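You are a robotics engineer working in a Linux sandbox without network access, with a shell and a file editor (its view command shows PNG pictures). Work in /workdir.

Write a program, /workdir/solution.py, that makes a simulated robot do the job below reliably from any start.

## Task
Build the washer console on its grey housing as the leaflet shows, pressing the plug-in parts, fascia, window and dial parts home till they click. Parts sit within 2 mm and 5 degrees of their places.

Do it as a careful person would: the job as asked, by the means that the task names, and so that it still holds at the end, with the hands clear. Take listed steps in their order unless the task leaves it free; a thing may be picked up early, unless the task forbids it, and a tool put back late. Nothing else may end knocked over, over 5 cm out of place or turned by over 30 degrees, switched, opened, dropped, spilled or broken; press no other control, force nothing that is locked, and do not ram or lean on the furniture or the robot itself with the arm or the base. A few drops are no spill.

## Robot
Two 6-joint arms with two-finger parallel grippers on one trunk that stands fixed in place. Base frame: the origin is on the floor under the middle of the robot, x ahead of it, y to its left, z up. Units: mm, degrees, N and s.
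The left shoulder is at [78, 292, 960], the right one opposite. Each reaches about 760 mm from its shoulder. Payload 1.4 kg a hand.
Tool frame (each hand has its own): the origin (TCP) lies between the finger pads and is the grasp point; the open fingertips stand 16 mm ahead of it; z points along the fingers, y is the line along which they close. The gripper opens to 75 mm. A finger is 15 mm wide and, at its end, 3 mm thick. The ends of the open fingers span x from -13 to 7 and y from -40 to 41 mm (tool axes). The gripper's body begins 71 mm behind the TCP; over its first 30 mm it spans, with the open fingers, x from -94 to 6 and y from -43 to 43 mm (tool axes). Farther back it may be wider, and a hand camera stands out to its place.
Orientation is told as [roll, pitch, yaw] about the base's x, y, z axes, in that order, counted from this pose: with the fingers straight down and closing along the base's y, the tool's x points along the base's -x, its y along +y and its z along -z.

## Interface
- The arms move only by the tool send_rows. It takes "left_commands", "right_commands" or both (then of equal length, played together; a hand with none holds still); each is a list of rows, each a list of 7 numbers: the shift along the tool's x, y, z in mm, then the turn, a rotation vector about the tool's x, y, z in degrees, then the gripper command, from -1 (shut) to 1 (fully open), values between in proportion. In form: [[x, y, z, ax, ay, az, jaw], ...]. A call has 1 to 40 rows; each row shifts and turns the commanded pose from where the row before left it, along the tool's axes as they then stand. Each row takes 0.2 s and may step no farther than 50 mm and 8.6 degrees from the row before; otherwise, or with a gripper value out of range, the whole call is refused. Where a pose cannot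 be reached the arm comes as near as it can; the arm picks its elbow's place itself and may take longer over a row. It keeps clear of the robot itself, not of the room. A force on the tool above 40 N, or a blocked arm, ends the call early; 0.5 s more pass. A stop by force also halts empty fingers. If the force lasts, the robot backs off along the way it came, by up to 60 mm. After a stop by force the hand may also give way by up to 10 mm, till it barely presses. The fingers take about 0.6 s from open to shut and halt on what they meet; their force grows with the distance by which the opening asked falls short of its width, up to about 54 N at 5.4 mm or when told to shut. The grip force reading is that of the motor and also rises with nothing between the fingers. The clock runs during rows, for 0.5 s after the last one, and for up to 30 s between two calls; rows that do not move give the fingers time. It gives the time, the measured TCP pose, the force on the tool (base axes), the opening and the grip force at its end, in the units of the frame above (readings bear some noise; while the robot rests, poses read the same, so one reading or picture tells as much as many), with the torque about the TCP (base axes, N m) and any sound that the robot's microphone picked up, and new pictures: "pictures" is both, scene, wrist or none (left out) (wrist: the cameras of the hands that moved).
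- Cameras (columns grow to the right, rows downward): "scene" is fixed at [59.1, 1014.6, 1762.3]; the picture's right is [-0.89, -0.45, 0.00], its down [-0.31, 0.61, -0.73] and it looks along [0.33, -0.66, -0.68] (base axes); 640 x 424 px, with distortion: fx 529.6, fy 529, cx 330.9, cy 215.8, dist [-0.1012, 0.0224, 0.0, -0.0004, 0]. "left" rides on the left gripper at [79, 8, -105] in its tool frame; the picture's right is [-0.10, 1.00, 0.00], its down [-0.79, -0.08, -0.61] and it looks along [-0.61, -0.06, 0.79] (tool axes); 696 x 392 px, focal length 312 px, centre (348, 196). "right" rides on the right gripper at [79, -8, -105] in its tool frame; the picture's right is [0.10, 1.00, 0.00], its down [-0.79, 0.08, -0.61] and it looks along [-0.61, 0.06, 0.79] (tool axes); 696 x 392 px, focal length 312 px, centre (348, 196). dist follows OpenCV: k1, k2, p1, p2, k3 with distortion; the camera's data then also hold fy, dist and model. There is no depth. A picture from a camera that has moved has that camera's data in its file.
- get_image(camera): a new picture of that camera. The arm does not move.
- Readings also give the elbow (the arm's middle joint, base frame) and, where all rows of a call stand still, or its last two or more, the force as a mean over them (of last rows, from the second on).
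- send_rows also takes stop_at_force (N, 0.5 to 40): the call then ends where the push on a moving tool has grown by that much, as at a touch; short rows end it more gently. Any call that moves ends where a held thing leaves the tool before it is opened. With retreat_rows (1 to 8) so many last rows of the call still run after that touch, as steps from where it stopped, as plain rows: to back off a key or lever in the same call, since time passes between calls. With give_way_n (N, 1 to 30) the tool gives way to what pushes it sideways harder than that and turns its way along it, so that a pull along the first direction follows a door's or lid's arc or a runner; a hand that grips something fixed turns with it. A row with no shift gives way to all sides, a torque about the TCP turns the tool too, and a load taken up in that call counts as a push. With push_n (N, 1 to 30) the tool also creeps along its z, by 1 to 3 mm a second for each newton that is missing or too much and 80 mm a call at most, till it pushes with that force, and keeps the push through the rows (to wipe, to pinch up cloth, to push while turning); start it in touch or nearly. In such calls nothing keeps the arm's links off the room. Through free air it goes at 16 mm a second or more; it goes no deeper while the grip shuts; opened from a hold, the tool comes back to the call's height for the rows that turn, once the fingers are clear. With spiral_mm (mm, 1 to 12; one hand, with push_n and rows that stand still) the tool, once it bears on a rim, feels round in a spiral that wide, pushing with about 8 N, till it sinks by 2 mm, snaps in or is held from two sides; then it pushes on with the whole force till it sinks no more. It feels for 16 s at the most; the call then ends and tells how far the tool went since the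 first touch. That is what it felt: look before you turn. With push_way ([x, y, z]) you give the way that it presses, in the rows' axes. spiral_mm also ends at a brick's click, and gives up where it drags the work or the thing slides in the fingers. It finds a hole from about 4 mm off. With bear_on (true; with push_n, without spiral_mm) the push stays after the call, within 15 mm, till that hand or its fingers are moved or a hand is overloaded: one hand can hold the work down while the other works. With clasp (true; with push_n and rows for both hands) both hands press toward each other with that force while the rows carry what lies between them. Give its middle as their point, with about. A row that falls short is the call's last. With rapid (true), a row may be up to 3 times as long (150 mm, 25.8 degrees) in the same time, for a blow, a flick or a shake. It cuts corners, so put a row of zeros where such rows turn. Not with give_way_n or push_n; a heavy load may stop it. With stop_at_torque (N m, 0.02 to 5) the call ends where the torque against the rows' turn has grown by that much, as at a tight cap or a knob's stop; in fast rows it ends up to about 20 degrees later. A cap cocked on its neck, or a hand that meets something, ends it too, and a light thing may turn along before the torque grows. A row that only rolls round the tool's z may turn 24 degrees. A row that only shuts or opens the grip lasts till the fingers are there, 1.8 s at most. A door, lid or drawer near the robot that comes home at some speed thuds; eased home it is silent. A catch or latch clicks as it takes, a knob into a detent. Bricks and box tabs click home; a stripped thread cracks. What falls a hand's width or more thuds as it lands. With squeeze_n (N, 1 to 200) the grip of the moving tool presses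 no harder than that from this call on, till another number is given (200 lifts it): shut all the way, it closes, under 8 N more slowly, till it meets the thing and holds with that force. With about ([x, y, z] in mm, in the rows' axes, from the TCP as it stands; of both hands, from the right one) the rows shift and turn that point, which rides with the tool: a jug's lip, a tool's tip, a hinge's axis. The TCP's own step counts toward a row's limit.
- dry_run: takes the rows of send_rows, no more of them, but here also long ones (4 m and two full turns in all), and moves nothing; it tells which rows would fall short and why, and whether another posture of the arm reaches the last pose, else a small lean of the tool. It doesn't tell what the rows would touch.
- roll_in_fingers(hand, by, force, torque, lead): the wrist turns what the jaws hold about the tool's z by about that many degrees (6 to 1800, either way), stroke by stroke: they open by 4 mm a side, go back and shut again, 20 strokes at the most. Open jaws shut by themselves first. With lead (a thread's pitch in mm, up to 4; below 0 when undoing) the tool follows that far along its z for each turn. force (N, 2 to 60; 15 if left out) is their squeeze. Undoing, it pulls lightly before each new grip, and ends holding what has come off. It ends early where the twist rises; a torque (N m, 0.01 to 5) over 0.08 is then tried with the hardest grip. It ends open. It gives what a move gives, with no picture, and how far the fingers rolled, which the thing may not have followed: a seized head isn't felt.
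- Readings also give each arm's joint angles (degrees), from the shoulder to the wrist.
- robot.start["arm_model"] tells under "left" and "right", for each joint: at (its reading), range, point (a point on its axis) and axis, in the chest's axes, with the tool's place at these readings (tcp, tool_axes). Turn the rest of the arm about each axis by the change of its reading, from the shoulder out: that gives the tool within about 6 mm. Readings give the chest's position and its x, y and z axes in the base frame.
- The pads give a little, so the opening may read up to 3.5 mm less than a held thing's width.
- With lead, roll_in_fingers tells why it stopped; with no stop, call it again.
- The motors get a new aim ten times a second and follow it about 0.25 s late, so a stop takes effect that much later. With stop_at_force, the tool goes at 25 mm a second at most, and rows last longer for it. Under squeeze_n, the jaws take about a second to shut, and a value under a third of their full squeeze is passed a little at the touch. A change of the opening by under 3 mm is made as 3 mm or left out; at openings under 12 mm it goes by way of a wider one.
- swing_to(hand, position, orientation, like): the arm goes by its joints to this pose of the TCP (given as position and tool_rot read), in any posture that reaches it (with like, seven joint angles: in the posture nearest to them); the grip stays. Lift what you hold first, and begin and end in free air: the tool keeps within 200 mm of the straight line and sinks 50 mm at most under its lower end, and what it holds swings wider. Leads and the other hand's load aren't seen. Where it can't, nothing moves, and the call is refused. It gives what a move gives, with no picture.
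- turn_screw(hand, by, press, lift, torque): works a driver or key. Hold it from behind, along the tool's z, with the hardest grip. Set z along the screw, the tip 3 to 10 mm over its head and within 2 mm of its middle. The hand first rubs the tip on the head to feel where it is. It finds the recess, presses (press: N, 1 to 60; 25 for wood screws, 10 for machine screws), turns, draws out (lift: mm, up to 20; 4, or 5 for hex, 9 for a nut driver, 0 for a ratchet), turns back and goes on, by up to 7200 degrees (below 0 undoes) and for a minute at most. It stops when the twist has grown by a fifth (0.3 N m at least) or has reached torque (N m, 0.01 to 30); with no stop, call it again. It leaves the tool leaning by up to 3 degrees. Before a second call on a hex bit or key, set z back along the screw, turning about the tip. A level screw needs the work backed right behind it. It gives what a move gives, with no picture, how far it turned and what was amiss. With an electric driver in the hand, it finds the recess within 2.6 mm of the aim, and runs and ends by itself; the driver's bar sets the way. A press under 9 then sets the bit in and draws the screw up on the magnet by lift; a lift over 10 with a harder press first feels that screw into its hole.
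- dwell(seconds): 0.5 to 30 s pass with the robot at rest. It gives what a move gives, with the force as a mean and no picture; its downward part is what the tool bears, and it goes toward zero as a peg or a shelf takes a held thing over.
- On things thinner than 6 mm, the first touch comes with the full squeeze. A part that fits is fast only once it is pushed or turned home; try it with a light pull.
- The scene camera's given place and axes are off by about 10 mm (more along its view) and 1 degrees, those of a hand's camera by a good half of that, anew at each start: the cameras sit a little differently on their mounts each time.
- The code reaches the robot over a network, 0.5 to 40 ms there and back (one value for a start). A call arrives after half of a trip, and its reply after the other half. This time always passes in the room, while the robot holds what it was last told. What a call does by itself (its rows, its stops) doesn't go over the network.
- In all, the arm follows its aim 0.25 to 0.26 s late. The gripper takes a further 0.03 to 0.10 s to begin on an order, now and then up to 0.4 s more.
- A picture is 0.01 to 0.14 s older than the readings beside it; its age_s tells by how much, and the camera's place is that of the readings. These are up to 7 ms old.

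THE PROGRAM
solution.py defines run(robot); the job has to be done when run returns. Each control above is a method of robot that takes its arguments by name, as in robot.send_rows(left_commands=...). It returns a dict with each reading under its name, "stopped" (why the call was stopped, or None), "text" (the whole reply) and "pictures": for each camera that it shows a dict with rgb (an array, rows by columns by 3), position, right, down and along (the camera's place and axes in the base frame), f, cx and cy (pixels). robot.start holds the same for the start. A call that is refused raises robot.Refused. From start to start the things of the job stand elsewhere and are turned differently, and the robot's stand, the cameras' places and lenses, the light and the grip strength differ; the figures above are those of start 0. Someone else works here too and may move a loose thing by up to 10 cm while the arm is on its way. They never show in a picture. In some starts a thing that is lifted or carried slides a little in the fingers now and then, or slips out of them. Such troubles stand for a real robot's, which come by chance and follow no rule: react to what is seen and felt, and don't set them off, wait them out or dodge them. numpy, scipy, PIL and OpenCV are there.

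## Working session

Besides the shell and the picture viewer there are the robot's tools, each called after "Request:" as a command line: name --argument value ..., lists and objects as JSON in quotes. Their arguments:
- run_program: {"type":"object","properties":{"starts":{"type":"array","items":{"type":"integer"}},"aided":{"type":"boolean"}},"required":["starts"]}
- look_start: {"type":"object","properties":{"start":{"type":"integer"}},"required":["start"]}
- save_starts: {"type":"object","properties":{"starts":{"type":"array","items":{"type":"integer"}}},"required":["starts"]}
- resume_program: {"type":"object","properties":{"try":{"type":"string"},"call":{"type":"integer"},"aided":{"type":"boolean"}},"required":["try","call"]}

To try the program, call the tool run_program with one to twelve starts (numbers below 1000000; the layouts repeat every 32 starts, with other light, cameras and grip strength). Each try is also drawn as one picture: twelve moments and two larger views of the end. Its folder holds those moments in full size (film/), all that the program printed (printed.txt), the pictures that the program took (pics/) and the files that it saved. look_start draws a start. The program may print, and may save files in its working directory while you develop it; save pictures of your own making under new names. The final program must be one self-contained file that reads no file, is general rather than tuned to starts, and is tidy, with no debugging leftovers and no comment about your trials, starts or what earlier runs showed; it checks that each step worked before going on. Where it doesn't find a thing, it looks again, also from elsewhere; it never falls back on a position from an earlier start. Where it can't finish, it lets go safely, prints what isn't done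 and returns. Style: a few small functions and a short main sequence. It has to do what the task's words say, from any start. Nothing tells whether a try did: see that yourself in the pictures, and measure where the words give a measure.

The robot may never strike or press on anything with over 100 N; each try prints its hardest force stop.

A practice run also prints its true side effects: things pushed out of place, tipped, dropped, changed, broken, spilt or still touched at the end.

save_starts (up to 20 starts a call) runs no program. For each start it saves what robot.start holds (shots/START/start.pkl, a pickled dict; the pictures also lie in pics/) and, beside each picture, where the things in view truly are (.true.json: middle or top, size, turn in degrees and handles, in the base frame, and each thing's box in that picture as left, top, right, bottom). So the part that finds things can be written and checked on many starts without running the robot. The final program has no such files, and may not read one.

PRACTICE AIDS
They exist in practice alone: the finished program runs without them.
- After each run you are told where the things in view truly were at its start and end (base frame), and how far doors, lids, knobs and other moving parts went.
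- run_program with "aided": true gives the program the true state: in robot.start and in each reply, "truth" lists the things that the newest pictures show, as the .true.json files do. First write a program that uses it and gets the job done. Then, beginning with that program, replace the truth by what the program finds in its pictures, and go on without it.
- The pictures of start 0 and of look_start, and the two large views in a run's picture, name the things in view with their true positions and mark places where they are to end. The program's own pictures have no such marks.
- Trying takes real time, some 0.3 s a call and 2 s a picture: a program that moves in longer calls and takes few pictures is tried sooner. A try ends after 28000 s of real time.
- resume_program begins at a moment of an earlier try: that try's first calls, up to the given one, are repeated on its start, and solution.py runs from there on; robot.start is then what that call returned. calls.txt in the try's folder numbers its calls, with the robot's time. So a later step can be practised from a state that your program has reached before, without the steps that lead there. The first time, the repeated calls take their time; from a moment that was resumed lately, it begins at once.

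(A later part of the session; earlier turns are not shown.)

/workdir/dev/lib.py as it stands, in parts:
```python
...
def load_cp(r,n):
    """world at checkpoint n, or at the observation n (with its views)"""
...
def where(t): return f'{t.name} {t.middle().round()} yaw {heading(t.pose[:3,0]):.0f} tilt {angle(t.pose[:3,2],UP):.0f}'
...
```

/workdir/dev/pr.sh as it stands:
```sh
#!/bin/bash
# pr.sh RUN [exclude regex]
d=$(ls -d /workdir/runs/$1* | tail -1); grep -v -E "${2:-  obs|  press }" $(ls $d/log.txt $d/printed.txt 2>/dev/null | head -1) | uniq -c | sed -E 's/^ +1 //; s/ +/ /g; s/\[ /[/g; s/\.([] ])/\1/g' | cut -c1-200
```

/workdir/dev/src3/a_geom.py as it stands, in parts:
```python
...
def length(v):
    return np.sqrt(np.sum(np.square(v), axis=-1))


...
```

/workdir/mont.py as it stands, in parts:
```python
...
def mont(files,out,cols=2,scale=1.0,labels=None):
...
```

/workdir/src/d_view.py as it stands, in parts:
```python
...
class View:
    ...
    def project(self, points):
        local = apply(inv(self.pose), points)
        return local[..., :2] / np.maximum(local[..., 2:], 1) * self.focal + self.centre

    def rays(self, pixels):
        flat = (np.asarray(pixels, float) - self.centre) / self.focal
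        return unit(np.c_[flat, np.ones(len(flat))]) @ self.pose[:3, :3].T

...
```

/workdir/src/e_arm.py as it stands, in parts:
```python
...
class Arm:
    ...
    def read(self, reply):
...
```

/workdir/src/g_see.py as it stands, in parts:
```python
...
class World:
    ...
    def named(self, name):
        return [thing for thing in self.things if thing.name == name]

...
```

Request:
run_program --starts '[116,118,120,122]'

```text
start 116: the program ran to its end; ended at 3413 s after 1524 calls; force stops 0; side effects: none; picture: runs/056_start116/film.png
truly, at the start (base frame, mm): console housing middle [398.0, -50.0, 749.0], turned -89.0 degrees; circuit board middle [315.0, -50.0, 763.0], turned -90.0 degrees; key frame middle [532.0, 221.0, 746.0], turned -88.0 degrees; red push key middle [219.0, 194.0, 755.0], turned -129.0 degrees; blue push key middle [337.0, 311.0, 755.0], turned -85.0 degrees; grey push key middle [230.0, 132.0, 755.0], turned 152.0 degrees; grey push key middle [389.0, -227.0, 755.0], turned -29.0 degrees; grey push key middle [238.0, 26.0, 755.0], turned 48.0 degrees; green push key middle [227.0, -21.0, 755.0], turned -111.0 degrees; light ring middle [309.0, -235.0, 751.0], turned 15.0 degrees; console fascia middle [547.0, -51.0, 756.0], turned -87.0 degrees; relay middle [675.0, 146.0, 747.0], turned -32.0 degrees; relay middle [203.0, 69.0, 747.0], turned -132.0 degrees; film capacitor middle [486.0, 243.0, 745.0], turned 122.0 degrees; buzzer middle [720.0, 243.0, 748.0], turned 91.0 degrees; time display middle [247.0, 249.0, 746.0], turned -60.0 degrees
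truly, at the end (base frame, mm): console housing middle [402.0, -54.0, 749.0], turned -89.0 degrees; red push key middle [389.0, 61.0, 768.0], turned -72.0 degrees; light ring middle [404.0, -165.0, 761.0], turned -28.0 degrees; console fascia middle [402.0, -54.0, 761.0], turned -89.0 degrees; time display middle [403.0, -101.0, 764.0], turned -89.0 degrees; display window middle [403.0, -100.0, 779.0], turned 90.0 degrees; dial bezel middle [403.0, -164.0, 779.0], turned 71.0 degrees; programme grip middle [404.0, -165.0, 794.0], turned -82.0 degrees; centre cap middle [404.0, -165.0, 805.0], turned 139.0 degrees; trim holder middle [426.0, -342.0, 746.0], turned -91.0 degrees; plug-in parts holder middle [420.0, 212.0, 746.0], turned -90.0 degrees; red tape gun middle [379.0, 854.0, 769.0], turned 10.0 degrees
cpu 646 real 2490 mem 654; 317 stopped in row 16 (left hand): the held thing left the tool; the commanded pose is now the measured one; 318 the relay has slipped out; 358 stopped in row 13 (left hand): the held thing left the tool; the commanded pose is now the measured one; 359 the relay has slipped out

start 118: the program ran to its end; ended at 3494 s after 1487 calls; force stops 0; side effects: none; picture: runs/056_start118/film.png
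truly, at the start (base frame, mm): console housing middle [448.0, 68.0, 749.0], turned -88.0 degrees; circuit board middle [354.0, -57.0, 762.0], turned -87.0 degrees; key frame middle [615.0, 157.0, 746.0], turned -77.0 degrees; red push key middle [357.0, 284.0, 755.0], turned 124.0 degrees; blue push key middle [261.0, 273.0, 755.0], turned -89.0 degrees; grey push key middle [289.0, -45.0, 755.0], turned -37.0 degrees; grey push key middle [284.0, 221.0, 755.0], turned -114.0 degrees; grey push key middle [383.0, 208.0, 755.0], turned 9.0 degrees; green push key middle [318.0, 171.0, 755.0], turned 37.0 degrees; light ring middle [639.0, -194.0, 751.0], turned 96.0 degrees; console fascia middle [530.0, 88.0, 756.0], turned -91.0 degrees; relay middle [582.0, 466.0, 747.0], turned 78.0 degrees; relay middle [409.0, 277.0, 747.0], turned -179.0 degrees; film capacitor middle [285.0, 14.0, 745.0], turned 56.0 degrees; buzzer middle [375.0, 248.0, 748.0], turned 120.0 degrees; time display middle [657.0, 368.0, 746.0], turned -44.0 degrees
truly, at the end (base frame, mm): console housing middle [449.0, 67.0, 749.0], turned -88.0 degrees; red push key middle [435.0, 183.0, 768.0], turned 64.0 degrees; blue push key middle [436.0, 162.0, 768.0], turned 170.0 degrees; grey push key middle [437.0, 120.0, 768.0], turned -176.0 degrees; grey push key middle [436.0, 141.0, 768.0], turned 158.0 degrees; grey push key middle [437.0, 99.0, 768.0], turned -6.0 degrees; green push key middle [438.0, 78.0, 768.0], turned -67.0 degrees; console fascia middle [449.0, 67.0, 761.0], turned -88.0 degrees; time display middle [451.0, 21.0, 764.0], turned -88.0 degrees; display window middle [451.0, 21.0, 779.0], turned -88.0 degrees; dial bezel middle [453.0, -43.0, 779.0], turned 30.0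 degrees; programme grip middle [453.0, -43.0, 794.0], turned 139.0 degrees; centre cap middle [453.0, -43.0, 805.0], turned -9.0 degrees; plug-in parts holder middle [469.0, 328.0, 746.0], turned -87.0 degrees
cpu 638 real 2416 mem 637; 664 stopped in row 12 (right hand): the held thing left the tool; the commanded pose is now the measured one; 666 the rotor has slipped out; 1159 stopped in row 40 (left hand): the arm was blocked (hand on something outside); the commanded pose is now the measured one

start 120: the program ran to its end; ended at 3011 s after 1298 calls; force stops 0; side effects: none; picture: runs/056_start120/film.png
truly, at the start (base frame, mm): console housing middle [461.0, -1.0, 749.0], turned -95.0 degrees; circuit board middle [365.0, 11.0, 763.0], turned -85.0 degrees; key frame middle [565.0, 274.0, 746.0], turned -93.0 degrees; red push key middle [625.0, 45.0, 755.0], turned -158.0 degrees; blue push key middle [277.0, 184.0, 755.0], turned -23.0 degrees; grey push key middle [279.0, -54.0, 755.0], turned 61.0 degrees; grey push key middle [308.0, -298.0, 755.0], turned -70.0 degrees; grey push key middle [264.0, 91.0, 755.0], turned -107.0 degrees; green push key middle [337.0, 218.0, 755.0], turned 130.0 degrees; light ring middle [639.0, -143.0, 751.0], turned -93.0 degrees; console fascia middle [555.0, 0.0, 756.0], turned -90.0 degrees; relay middle [512.0, 398.0, 747.0], turned 67.0 degrees; relay middle [389.0, 312.0, 747.0], turned 153.0 degrees; film capacitor middle [385.0, 242.0, 745.0], turned 71.0 degrees; buzzer middle [302.0, 19.0, 748.0], turned 152.0 degrees; time display middle [654.0, 304.0, 746.0], turned 101.0 degrees
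truly, at the end (base frame, mm): console housing middle [467.0, -3.0, 749.0], turned -95.0 degrees; circuit board middle [467.0, -3.0, 759.0], turned -95.0 degrees; red push key middle [466.0, 114.0, 768.0], turned -148.0 degrees; blue push key middle [464.0, 93.0, 768.0], turned -148.0 degrees; grey push key middle [461.0, 51.0, 768.0], turned 131.0 degrees; grey push key middle [459.0, 30.0, 768.0], turned -135.0 degrees; grey push key middle [463.0, 72.0, 768.0], turned 129.0 degrees; green push key middle [457.0, 9.0, 768.0], turned -69.0 degrees; light ring middle [459.0, -112.0, 761.0], turned -53.0 degrees; console fascia middle [467.0, -3.0, 761.0], turned -95.0 degrees; time display middle [463.0, -48.0, 764.0], turned -95.0 degrees; display window middle [463.0, -48.0, 779.0], turned -95.0 degrees; dial bezel middle [457.0, -112.0, 779.0], turned 52.0 degrees; programme grip middle [458.0, -112.0, 794.0], turned 29.0 degrees; centre cap middle [458.0, -112.0, 805.0], turned -131.0 degrees; plug-in parts holder middle [470.0, 262.0, 746.0], turned -90.0 degrees
cpu 591 real 2267 mem 634; 1173 the bezel lies in its seat but has not clicked; poke bezel True

start 122: the program ran to its end; ended at 3270 s after 1405 calls; force stops 0; side effects: wx panel0 was pushed out of place; picture: runs/056_start122/film.png
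truly, at the start (base frame, mm): console housing middle [478.0, 121.0, 749.0], turned -90.0 degrees; circuit board middle [378.0, 87.0, 763.0], turned -89.0 degrees; key frame middle [562.0, 396.0, 746.0], turned -97.0 degrees; red push key middle [291.0, 53.0, 755.0], turned 133.0 degrees; blue push key middle [307.0, 247.0, 755.0], turned -50.0 degrees; grey push key middle [268.0, 236.0, 755.0], turned 117.0 degrees; grey push key middle [324.0, 148.0, 755.0], turned -9.0 degrees; grey push key middle [306.0, 94.0, 755.0], turned -179.0 degrees; green push key middle [348.0, 305.0, 755.0], turned 102.0 degrees; light ring middle [302.0, -182.0, 751.0], turned 164.0 degrees; console fascia middle [570.0, 118.0, 756.0], turned -93.0 degrees; relay middle [414.0, 504.0, 747.0], turned 180.0 degrees; relay middle [468.0, 514.0, 747.0], turned -61.0 degrees; film capacitor middle [648.0, 400.0, 745.0], turned -125.0 degrees; buzzer middle [656.0, 5.0, 748.0], turned -12.0 degrees; time display middle [349.0, 405.0, 746.0], turned 125.0 degrees
truly, at the end (base frame, mm): console housing middle [481.0, 122.0, 749.0], turned -90.0 degrees; red push key middle [471.0, 238.0, 768.0], turned -151.0 degrees; blue push key middle [471.0, 218.0, 768.0], turned -141.0 degrees; grey push key middle [470.0, 197.0, 768.0], turned 12.0 degrees; grey push key middle [470.0, 155.0, 768.0], turned -115.0 degrees; grey push key middle [470.0, 175.0, 768.0], turned 93.0 degrees; green push key middle [469.0, 133.0, 768.0], turned 41.0 degrees; console fascia middle [481.0, 122.0, 761.0], turned -90.0 degrees; time display middle [481.0, 76.0, 764.0], turned -91.0 degrees; display window middle [481.0, 76.0, 779.0], turned 90.0 degrees; dial bezel middle [480.0, 12.0, 779.0], turned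 -175.0 degrees; programme grip middle [480.0, 12.0, 794.0], turned 100.0 degrees; centre cap middle [480.0, 12.0, 806.0], turned 122.0 degrees; plug-in parts holder middle [470.0, 362.0, 746.0], turned -90.0 degrees
cpu 595 real 2325 mem 643; 1053 stopped in row 40 (left hand): the arm was blocked (hand on something outside); the commanded pose is now the measured one; drag knob
```

```bash
cd /workdir; dev/pr.sh 056_start122 | grep -v "clear way" | awk '$1>=1000' | cut -c1-170 | grep -v -E " guess | there " | head -90; echo; dev/pr.sh 056_start118 | grep -v "clear way" | awk '$1>=1140 && $1<=1175' | cut -c1-170
```

```text
1002 watcher [-234.4 60.8 205.1]
1004 load [-0.7 0.1 0.3 0.5 0.4 -0 ] sup 0.51 base 0.22 w 59.70
1008 lined [-0.6 -0.5 -1.6 -0.2 0.3 -0.1]
1015 lined [-1.7 -0.1 -0.2 -0 0.2 0.2]
1018 misfit is_in_mouth [1.1 1.3] [-0 1.1 1.2 0.1 -0 -0 ]
1025 # snap 
1026 PRESS True
1029 CHECKPOINT DONE fascia cpu 436 real 1677 mem 643
1047 found window [707 510 744] yaw 1 tilt 0 moved 5.9 0 best 0.29
1047 MOVE none
1047 DRAG window left [-66.6 -21.6 0 ] lean 55 roll 0.82 [33.2 9.7 9 ]
1053 # stopped in row 40 (left hand): the arm was blocked (hand on something outside); the commanded pose is now the measured one
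1053 TROUBLE stopped in row 40 (left hand): the arm was blocked (hand on something outside); the commanded pose is now the measured one
1055 recovered
1141 SWEEP 18
1141 found window [480 -189 755] yaw 90 tilt 1 moved 734.7 1 best 0.40
1153 found window [480 -188 755] yaw 89 tilt 0 moved 0.7 1 best 0.49
1153 MOVE window right w 34 cost 0.1 via [320 -72] tilt 0 leans 0 0
1167 shut 33.20
1169 taken w 33.20 in hand [-1.2 -0 0.8 0.1 0.4 0 ]
1172 load [0 0 0 -0 0.1 0.1] sup 0.57 base 0.85 w 33.20
1189 found window [320 -71 744] yaw -180 tilt 0 moved 0.8 0 best 0.43
1189 MOVE window left w 34 cost 0.0 final leans 5 5
1205 shut 32.90
1207 taken w 32.90 in hand [-0 0.1 1.3 -0.2 4.7 -0.2]
1211 watcher [-259.7 -151.2 117.3]
1215 load [3.9 -0.1 -0.2 0.7 -4.8 0.4] sup 0.66 base 0.76 w 32.90
1231 lined [-0.5 0.5 1.1 0.1 0.1 -0.1]
1234 misfit is_in_mouth [0.4 1.8] [-0.3 0.2 1.6 -0.1 -0.2 0.1]
1240 # snap 
1241 PRESS True
1244 CHECKPOINT DONE window cpu 533 real 2029 mem 643
1256 found bezel [414 -306 745] yaw -0 tilt 0 moved 1.5 1 best 0.37
1256 MOVE bezel right w 45 cost 0.0 final leans 5 5
1268 shut 42.90
1270 taken w 42.90 in hand [0.1 -0.2 0.1 -0.5 0.5 0 ]
1274 watcher [-149.5 261.1 153.1]
1276 load [-1.5 -0.2 2.6 -0.9 -2.3 -0.1] sup 0.57 base 0.80 w 42.90
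1280 lined [0.6 1.3 0.6 0.3 0.4 0.3]
1283 misfit is_in_mouth [0.2 1.2] [-0.1 0.2 1.1 0.5 0.1 0 ]
1288 # snap 
1289 PRESS True
1292 CHECKPOINT DONE bezel cpu 552 real 2122 mem 643
1301 found knob [782 -227 749] yaw -12 tilt 1 moved 1.0 0 best 0.64
1301 MOVE none
1301 DRAG knob right [-69.6 -7 0 ] lean 65 roll -0.78 [24.4 3.4 15 ]
1320 found knob [720 -234 749] yaw 0 tilt 0 moved 7.1 1 best 0.50
1320 MOVE knob right w 34 cost 0.4 final leans 45 45
1334 shut 32.70
1336 taken w 32.70 in hand [1.6 0.1 -0.3 0.1 -0.8 -0 ]
1340 watcher [-207.1 120 127.1]
1342 load [0 0.2 -0.5 0.1 2.4 -0.2] sup 0.48 base 0.84 w 32.70
1345 lined [-0.3 -0.6 1.1 -1.2 -0.1 0.2]
1348 misfit is_in_mouth [0.9 9.7] [0.9 -0.2 9.3 1.1 0.5 -0.2]
1351 # pop 
1352 # snap 
1353 PRESS True
1356 CHECKPOINT DONE knob cpu 578 real 2240 mem 643
1366 found cap [598 -96 745] yaw 4 tilt 1 moved 0.8 0 best 0.41
1366 MOVE cap right w 29 cost 0.2 final leans 26 25
1379 shut 28.40
1381 taken w 28.40 in hand [-1.1 0.2 0.7 -0.1 -2.2 -0.1]
1385 watcher [-120.3 209.8 118.2]
1387 load [-0.3 0.3 -0.1 -0 1.9 -0.2] sup 0.24 base 0.79 w 28.40
1391 lined [-0.5 -0.8 -6.3 -2 0.3 0.1]
1394 misfit is_in_mouth [0.8 -1.5] [0.2 0.8 -1.7 1.5 -0.3 0 ]
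1399 # snap 
1400 PRESS True
1403 CHECKPOINT DONE cap cpu 595 real 2323 mem 643

1153 found window [707 461 744] yaw 1 tilt 0 moved 7.6 0 best 0.25
1153 MOVE none
1153 DRAG window left [-67.9 -16.9 0 ] lean 55 roll 0.79 [39.2 8.8 7.5]
1159 # stopped in row 40 (left hand): the arm was blocked (hand on something outside); the commanded pose is now the measured one
1159 TROUBLE stopped in row 40 (left hand): the arm was blocked (hand on something outside); the commanded pose is now the measured one
1161 recovered
```

View /workdir/runs/056_start122/film.png

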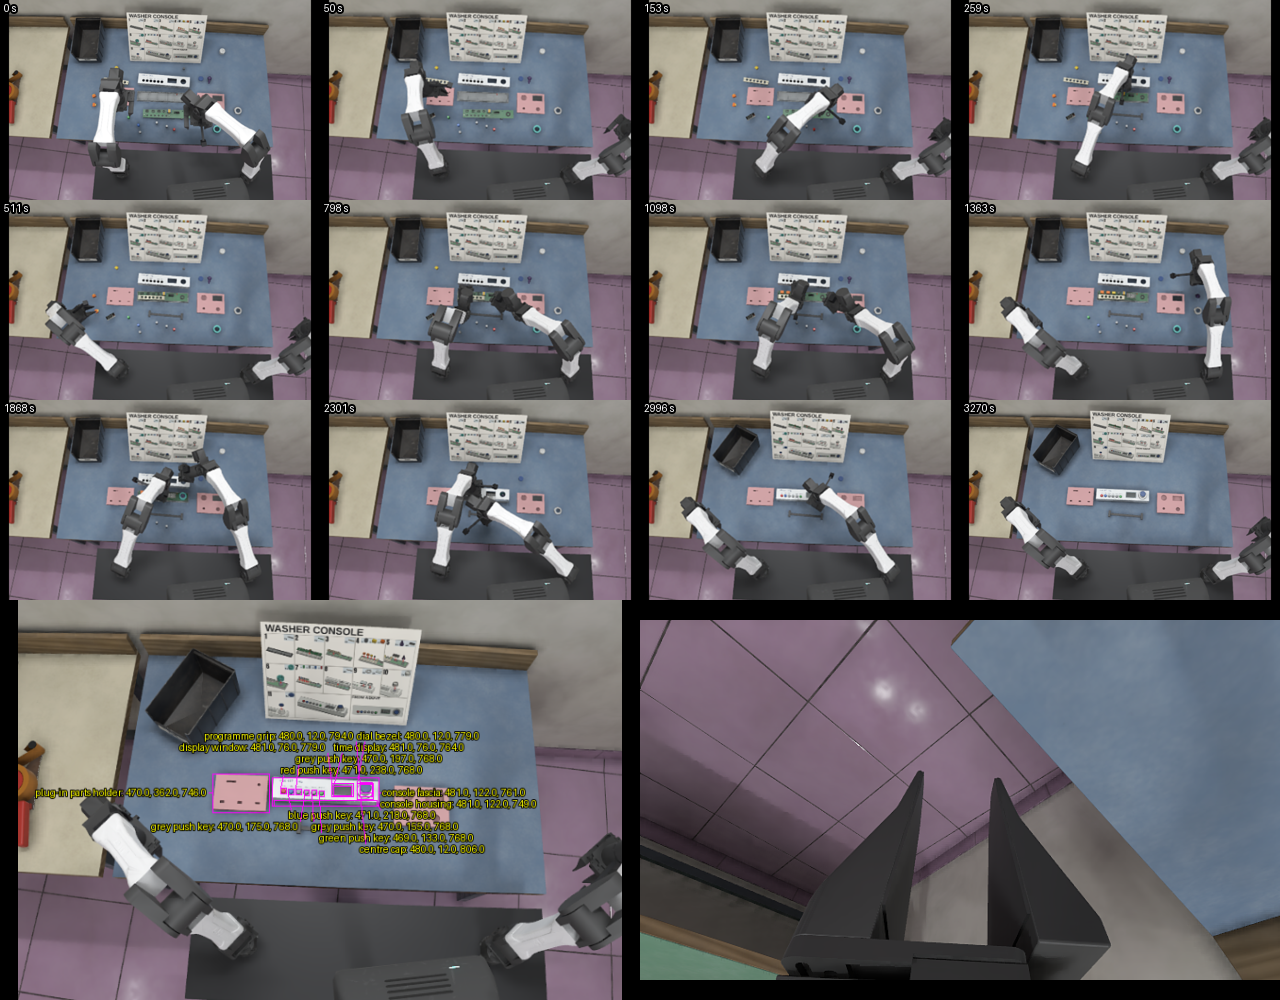

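```bash
cd /workdir; cat > dev/cpshow.py <<'E'
exec(open('/workdir/dev/lib.py').read())
for d in sorted(glob.glob('/workdir/runs/0[45]*/log.txt')):
    d=os.path.dirname(d); cps=sorted(int(f.split('cp_')[1][:-4]) for f in glob.glob(d+'/cp_*.pkl'))
    if not cps or cps[0]>150 or d.split('/')[-1]<'047': continue
    w=load_cp(d.split('/')[-1],cps[0]); print(d.split('/')[-1],cps[0],' | '.join(where(t) if t else 'no '+n for n in ('bin','leaflet','window','board rest') for t in (w.named(n) or [None])))
E
OMP_NUM_THREADS=1 python3 dev/cpshow.py | sed 's/tilt [0-9]*//g; s/\.//g; s/  */ /g'; ls runs/056_start122/pics | head -30 | tr '\n' ' '; python3 - <<'E'
exec(open('/workdir/dev/lib.py').read())
fs=[f for f in sorted(glob.glob('runs/056_start122/my/10[34]?.jpg'))][:4]
mont([cv2.resize(cv2.imread(f),None,fx=.5,fy=.5,interpolation=cv2.INTER_AREA) for f in fs],'/workdir/v/a.png',2,1,[f[-9:] for f in fs])
E
```

```text
047_start104 62 bin [751 538 805] yaw 15 | leaflet [800 -41 872] yaw 90 | window [ 457 -250 755] yaw 91 | no board rest
047_start105 62 bin [738 538 805] yaw 12 | leaflet [799 -30 871] yaw 91 | window [ 450 -253 755] yaw 91 | no board rest
047_start106 62 bin [791 470 805] yaw 1 | leaflet [870 21 872] yaw 89 | window [ 491 -286 755] yaw 91 | no board rest
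047_start107 62 bin [740 470 805] yaw 1 | leaflet [811 94 872] yaw 87 | window [ 527 -337 754] yaw 94 | no board rest
050_start108 62 bin [789 521 805] yaw 1 | leaflet [843 10 871] yaw 93 | window [ 495 -234 754] yaw 89 | board rest [365 50 746] yaw 90 
050_start109 62 bin [735 498 805] yaw 18 | leaflet [808 -14 872] yaw 93 | window [ 450 -302 754] yaw -90 | no board rest
050_start110 62 bin [794 491 805] yaw 18 | leaflet [843 24 872] yaw 87 | window [ 501 -297 755] yaw -89 | no board rest
050_start111 62 bin [751 496 805] yaw 15 | leaflet [810 48 871] yaw 93 | window [ 466 -329 754] yaw -89 | no board rest
051_start26 62 bin [813 599 805] yaw 0 | leaflet [845 114 872] yaw 90 | window [ 479 -189 754] yaw 90 | no board rest
051_start4 62 bin [840 370 805] yaw 2 | leaflet [869 -10 872] yaw 93 | window [ 558 -386 753] yaw 95 | no board rest
051_start5 62 bin [885 476 805] yaw -0 | leaflet [928 70 872] yaw 93 | window [ 608 -299 754] yaw 89 | no board rest
052_start26 62 bin [808 591 805] yaw -0 | leaflet [845 113 872] yaw 90 | window [ 479 -189 754] yaw 89 | no board rest
052_start4 62 bin [838 390 805] yaw 12 | leaflet [874 -12 872] yaw 93 | window [ 558 -386 753] yaw -85 | no board rest
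052_start5 62 bin [892 463 805] yaw -0 | leaflet [940 53 872] yaw 93 | window [ 608 -299 754] yaw 89 | no board rest
053_start112 62 bin [758 565 805] yaw 3 | leaflet [778 117 871] yaw 90 | window [ 557 -190 754] yaw 96 | no board rest
053_start113 62 bin [789 493 805] yaw 18 | leaflet [838 69 872] yaw 93 | window [ 500 -301 754] yaw -90 | no board rest
053_start114 62 bin [796 371 805] yaw 1 | leaflet [ 843 -112 872] yaw 91 | window [ 492 -418 754] yaw -90 | no board rest
053_start115 62 bin [791 417 805] yaw 1 | leaflet [821 67 872] yaw 104 | window [ 523 -347 754] yaw 99 | no board rest
054_start21 62 bin [840 572 805] yaw 3 | leaflet [924 125 872] yaw 91 | window [ 587 -202 755] yaw -85 | no board rest
054_start23 62 bin [740 417 805] yaw 1 | leaflet [ 788 -122 872] yaw 90 | window [ 447 -369 754] yaw 95 | no board rest
054_start25 62 bin [837 420 805] yaw 3 | leaflet [893 -47 871] yaw 96 | window [ 580 -344 755] yaw 98 | no board rest
056_start116 62 bin [745 423 805] yaw 1 | leaflet [ 777 -138 872] yaw 93 | window [ 457 -378 756] yaw 89 | no board rest
056_start118 62 bin [802 558 805] yaw 0 | leaflet [837 18 872] yaw 93 | window [706 461 744] yaw 1 | no board rest
056_start120 62 bin [791 465 805] yaw -0 | leaflet [854 12 872] yaw 96 | window [ 548 -288 754] yaw 95 | no board rest
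056_start122 62 bin [810 600 805] yaw -0 | leaflet [845 115 872] yaw 90 | window [707 511 744] yaw -0 | no board rest
000_left.json 000_left.png 000_right.json 000_right.png 000_scene.json 000_scene.png 009_left.json 009_left.png 012_left.json 012_left.png 016_left.json 016_left.png 020_left.json 020_left.png 024_left.json 024_left.png 028_left.json 028_left.png 031_left.json 031_left.png 035_left.json 035_left.png 039_left.json 039_left.png 046_right.json 046_right.png 049_right.json 049_right.png 053_right.json 053_right.png 
```

View /workdir/v/a.png

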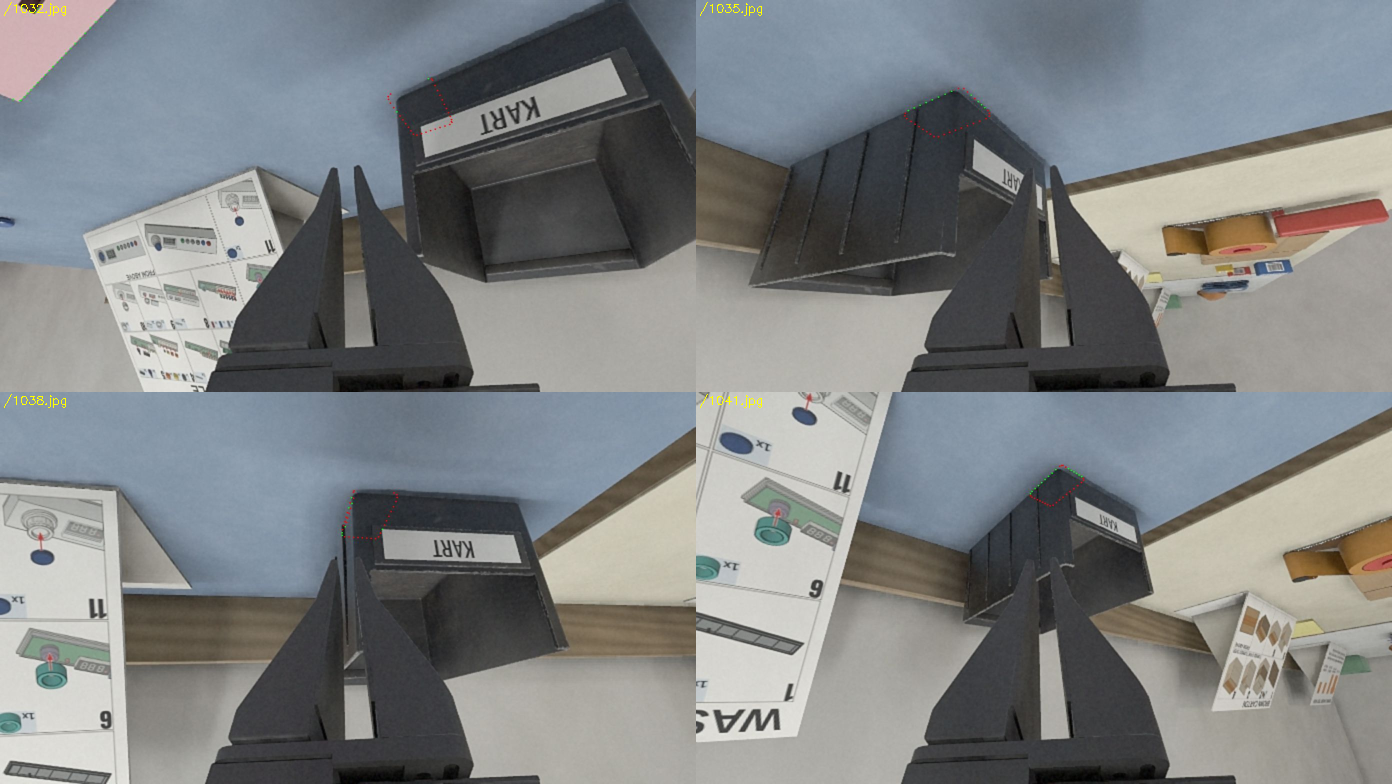

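```bash
cd /workdir; ls -t dev/*.py | head -40 | tr '\n' ' '; echo; grep -l "load_survey" dev/*.py | tr '\n' ' '; echo; ls dev/*.pkl | sed 's/[0-9]*.pkl//' | sort | uniq -c; cat dev/zoomthing.py; cat runs/056_start122/pics/009_left.json | head -40; cat mont.py
```

```text
dev/cpshow.py dev/sol_056.py dev/trace.py dev/mkcp.py dev/flip2.py dev/flip.py dev/refind.py dev/slidtest.py dev/droptest.py dev/winvar.py dev/stats.py dev/lib.py dev/dragtest.py dev/virtual.py dev/keyvar2.py dev/keyvar.py dev/surveyonly.py dev/lay.py dev/refine.py dev/zoomthing.py dev/crop.py dev/shape.py dev/colours.py dev/ed.py dev/harness.py dev/cal1.py dev/pm.py dev/small2.py dev/small.py dev/crops.py dev/ortho.py dev/back.py dev/armfit.py dev/show.py dev/bfit2.py dev/bfit.py dev/ffit.py 
dev/lib.py 
      8 dev/big
      8 dev/cams
      1 dev/fl
      8 dev/gt
      1 dev/made_
      2 dev/ob
      1 dev/par
      2 dev/poses
      8 dev/th
# zoomthing.py RUN NAME cols half scale calls... : raw crops around a thing with the model's edges
import sys; exec(open('/workdir/dev/lib.py').read())
run,name,cols,half,S=sys.argv[1],sys.argv[2],int(sys.argv[3]),int(sys.argv[4]),float(sys.argv[5]); ims=[];labs=[]
for c in sys.argv[6:]:
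    n=int(c.rstrip('rlx')); w=load_cp(run,n); v=w.arms[0].view if 'l' in c else w.arms[1].view if 'r' in c else w.view
    t=min(w.named(name),key=lambda t:length(t.middle()-v.pose[:3,3]-v.pose[:3,2]*130))
    far=length(t.middle()-v.pose[:3,3]); h=int(half*312/far); s=2*half*S/(2*h)
    x,y=v.project(t.middle()).astype(int); raw=cv2.imread(f"{rundir(run)}/my/{n-(1 if ('l' in c and w.arms[1].__dict__.get('view') is w.view and w.arms[0].__dict__.get('view')) or ('r' in c and w.arms[0].__dict__.get('view') is w.view and w.arms[1].__dict__.get('view')) else 0):04d}r.jpg")
    M=np.array([[s,0,(h-x)*s],[0,s,(h-y)*s]]); im=cv2.warpAffine((255*(raw/255)**.7).astype(np.uint8),M,(int(2*h*s),)*2,flags=cv2.INTER_CUBIC)
    if 'x' not in c:
        o=Outline(v,t,[b for b in w.things if b is not t]); o.measure(2); m=o.misses()[0]
        for p,wt,e in zip(o.pixels()[0],o.weight,m): cv2.circle(im,tuple((M@np.r_[p,1]*8).astype(int)),9,(0,255,0) if wt>.2 and abs(e)<.8 else (0,0,255),-1,cv2.LINE_AA,3)
    ims.append(im); labs.append(c)
mont(ims,'/workdir/v/a.png',cols,1,labs)
{"position": [220.5, 309.0, 1025.0], "right": [0.0894, 0.9954, -0.0356], "down": [0.9507, -0.0746, 0.301], "along": [0.2969, -0.0607, -0.953], "f": 312.3, "cx": 348.0, "cy": 196.0, "age_s": 0.095}import sys,cv2,numpy as np
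def mont(files,out,cols=2,scale=1.0,labels=None):
    ims=[cv2.imread(f) if isinstance(f,str) else f for f in files]
    ims=[cv2.resize(i,None,fx=scale,fy=scale,interpolation=cv2.INTER_CUBIC if scale>1 else cv2.INTER_AREA) for i in ims]
    h=max(i.shape[0] for i in ims); w=max(i.shape[1] for i in ims)
    rows=(len(ims)+cols-1)//cols
    M=np.zeros((rows*h,cols*w,3),np.uint8)
    for k,i in enumerate(ims):
        i=i.copy()
        lab=labels[k] if labels else (files[k][-28:] if isinstance(files[k],str) else str(k))
        cv2.putText(i,lab,(3,12),cv2.FONT_HERSHEY_SIMPLEX,0.4,(0,255,255),1)
        M[k//cols*h:k//cols*h+i.shape[0],k%cols*w:k%cols*w+i.shape[1]]=i
    cv2.imwrite(out,M)
if __name__=='__main__':
    mont(sys.argv[4:],sys.argv[1],int(sys.argv[2]),float(sys.argv[3]))
```

```bash
cd /workdir; cat > dev/binshape.py <<'E'
exec(open('/workdir/dev/lib.py').read())
V={n:load_cp('056_start122',n).view for n in (1032,1035,1038,1041)}
pts={'bottom near R':{1032:(398,97),1035:(262,89),1038:(355,100),1041:(366,76)},
'bottom near L':{1032:(652,0),1038:(519,106),1041:(434,115)},
'bottom far R':{1035:(95,166),1041:(273,156)},
'top far R':{1035:(54,287),1041:(269,215)},
'top front R':{1032:(421,255),1035:(256,255),1038:(349,258),1041:(374,172)},
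'top front L':{1038:(566,255),1041:(455,203)},
'lip R':{1032:(416,173),1035:(262,176),1038:(362,183)},
'lip L':{1032:(660,99),1038:(535,174)}}
for k,o in pts.items():
    A=0;b=0
    for n,p in o.items():
        r=V[n].rays([p])[0]; M=np.eye(3)-np.outer(r,r); A=A+M; b=b+M@V[n].pose[:3,3]
    x=np.linalg.solve(A,b); print(k,x,[round(float(length(V[n].project(x)-p)),1) for n,p in o.items()])
E
OMP_NUM_THREADS=1 python3 dev/binshape.py; cat dev/lay.py | head -30; python3 - <<'E'
exec(open('/workdir/dev/lib.py').read())
fs=[f'runs/056_start122/my/{n:04d}r.jpg' for n in (1032,1035)]
mont([(255*(cv2.imread(f)/255)**.55).astype(np.uint8) for f in fs],'/workdir/v/a.png',1,2,[f[-9:] for f in fs])
E
```

```text
bottom near R [679.3  496.66 740.84] [2.3, 2.0, 2.2, 1.9]
bottom near L [693.11 651.84 723.48] [16.0, 4.4, 4.4]
bottom far R [881.15 490.96 752.77] [1.5, 0.8]
top far R [817.96 461.4  873.82] [5.3, 2.4]
top front R [676.52 494.58 864.07] [10.5, 6.2, 16.0, 1.7]
top front L [681.78 645.8  860.68] [1.2, 0.6]
lip R [680.95 501.17 808.98] [3.7, 3.5, 5.9]
lip L [672.42 628.64 804.68] [7.7, 4.9]
exec(open('/workdir/dev/lib.py').read()); import lst; os.chdir('/workdir')
def layout(n):
    w=World(Fake(n)); w.bare[:]=False; w.bare[cell_of(np.array([185,-560]))[0]:cell_of(np.array([850,0]))[0],cell_of(np.array([0,-560]))[1]:cell_of(np.array([0,560]))[1]]=True
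    for t in lst.things(n):
        k=ALIAS.get(t['name'],t['name'].replace(' push','').replace('plug-in parts holder','plug tray'))
        if k in KINDS and not any(x.name==k and length(x.middle()-t['centre'])<3 for x in w.things):
            x=Thing(k,shift(*t['centre'])@turn(2,t['yaw'])@turn(0,t['tilt'] if not KINDS[k].large else 0)@shift(*-KINDS[k].middle)); x.pose=standing(x) if k not in('board','window') else x.pose; w.things.append(x)
    return w
```

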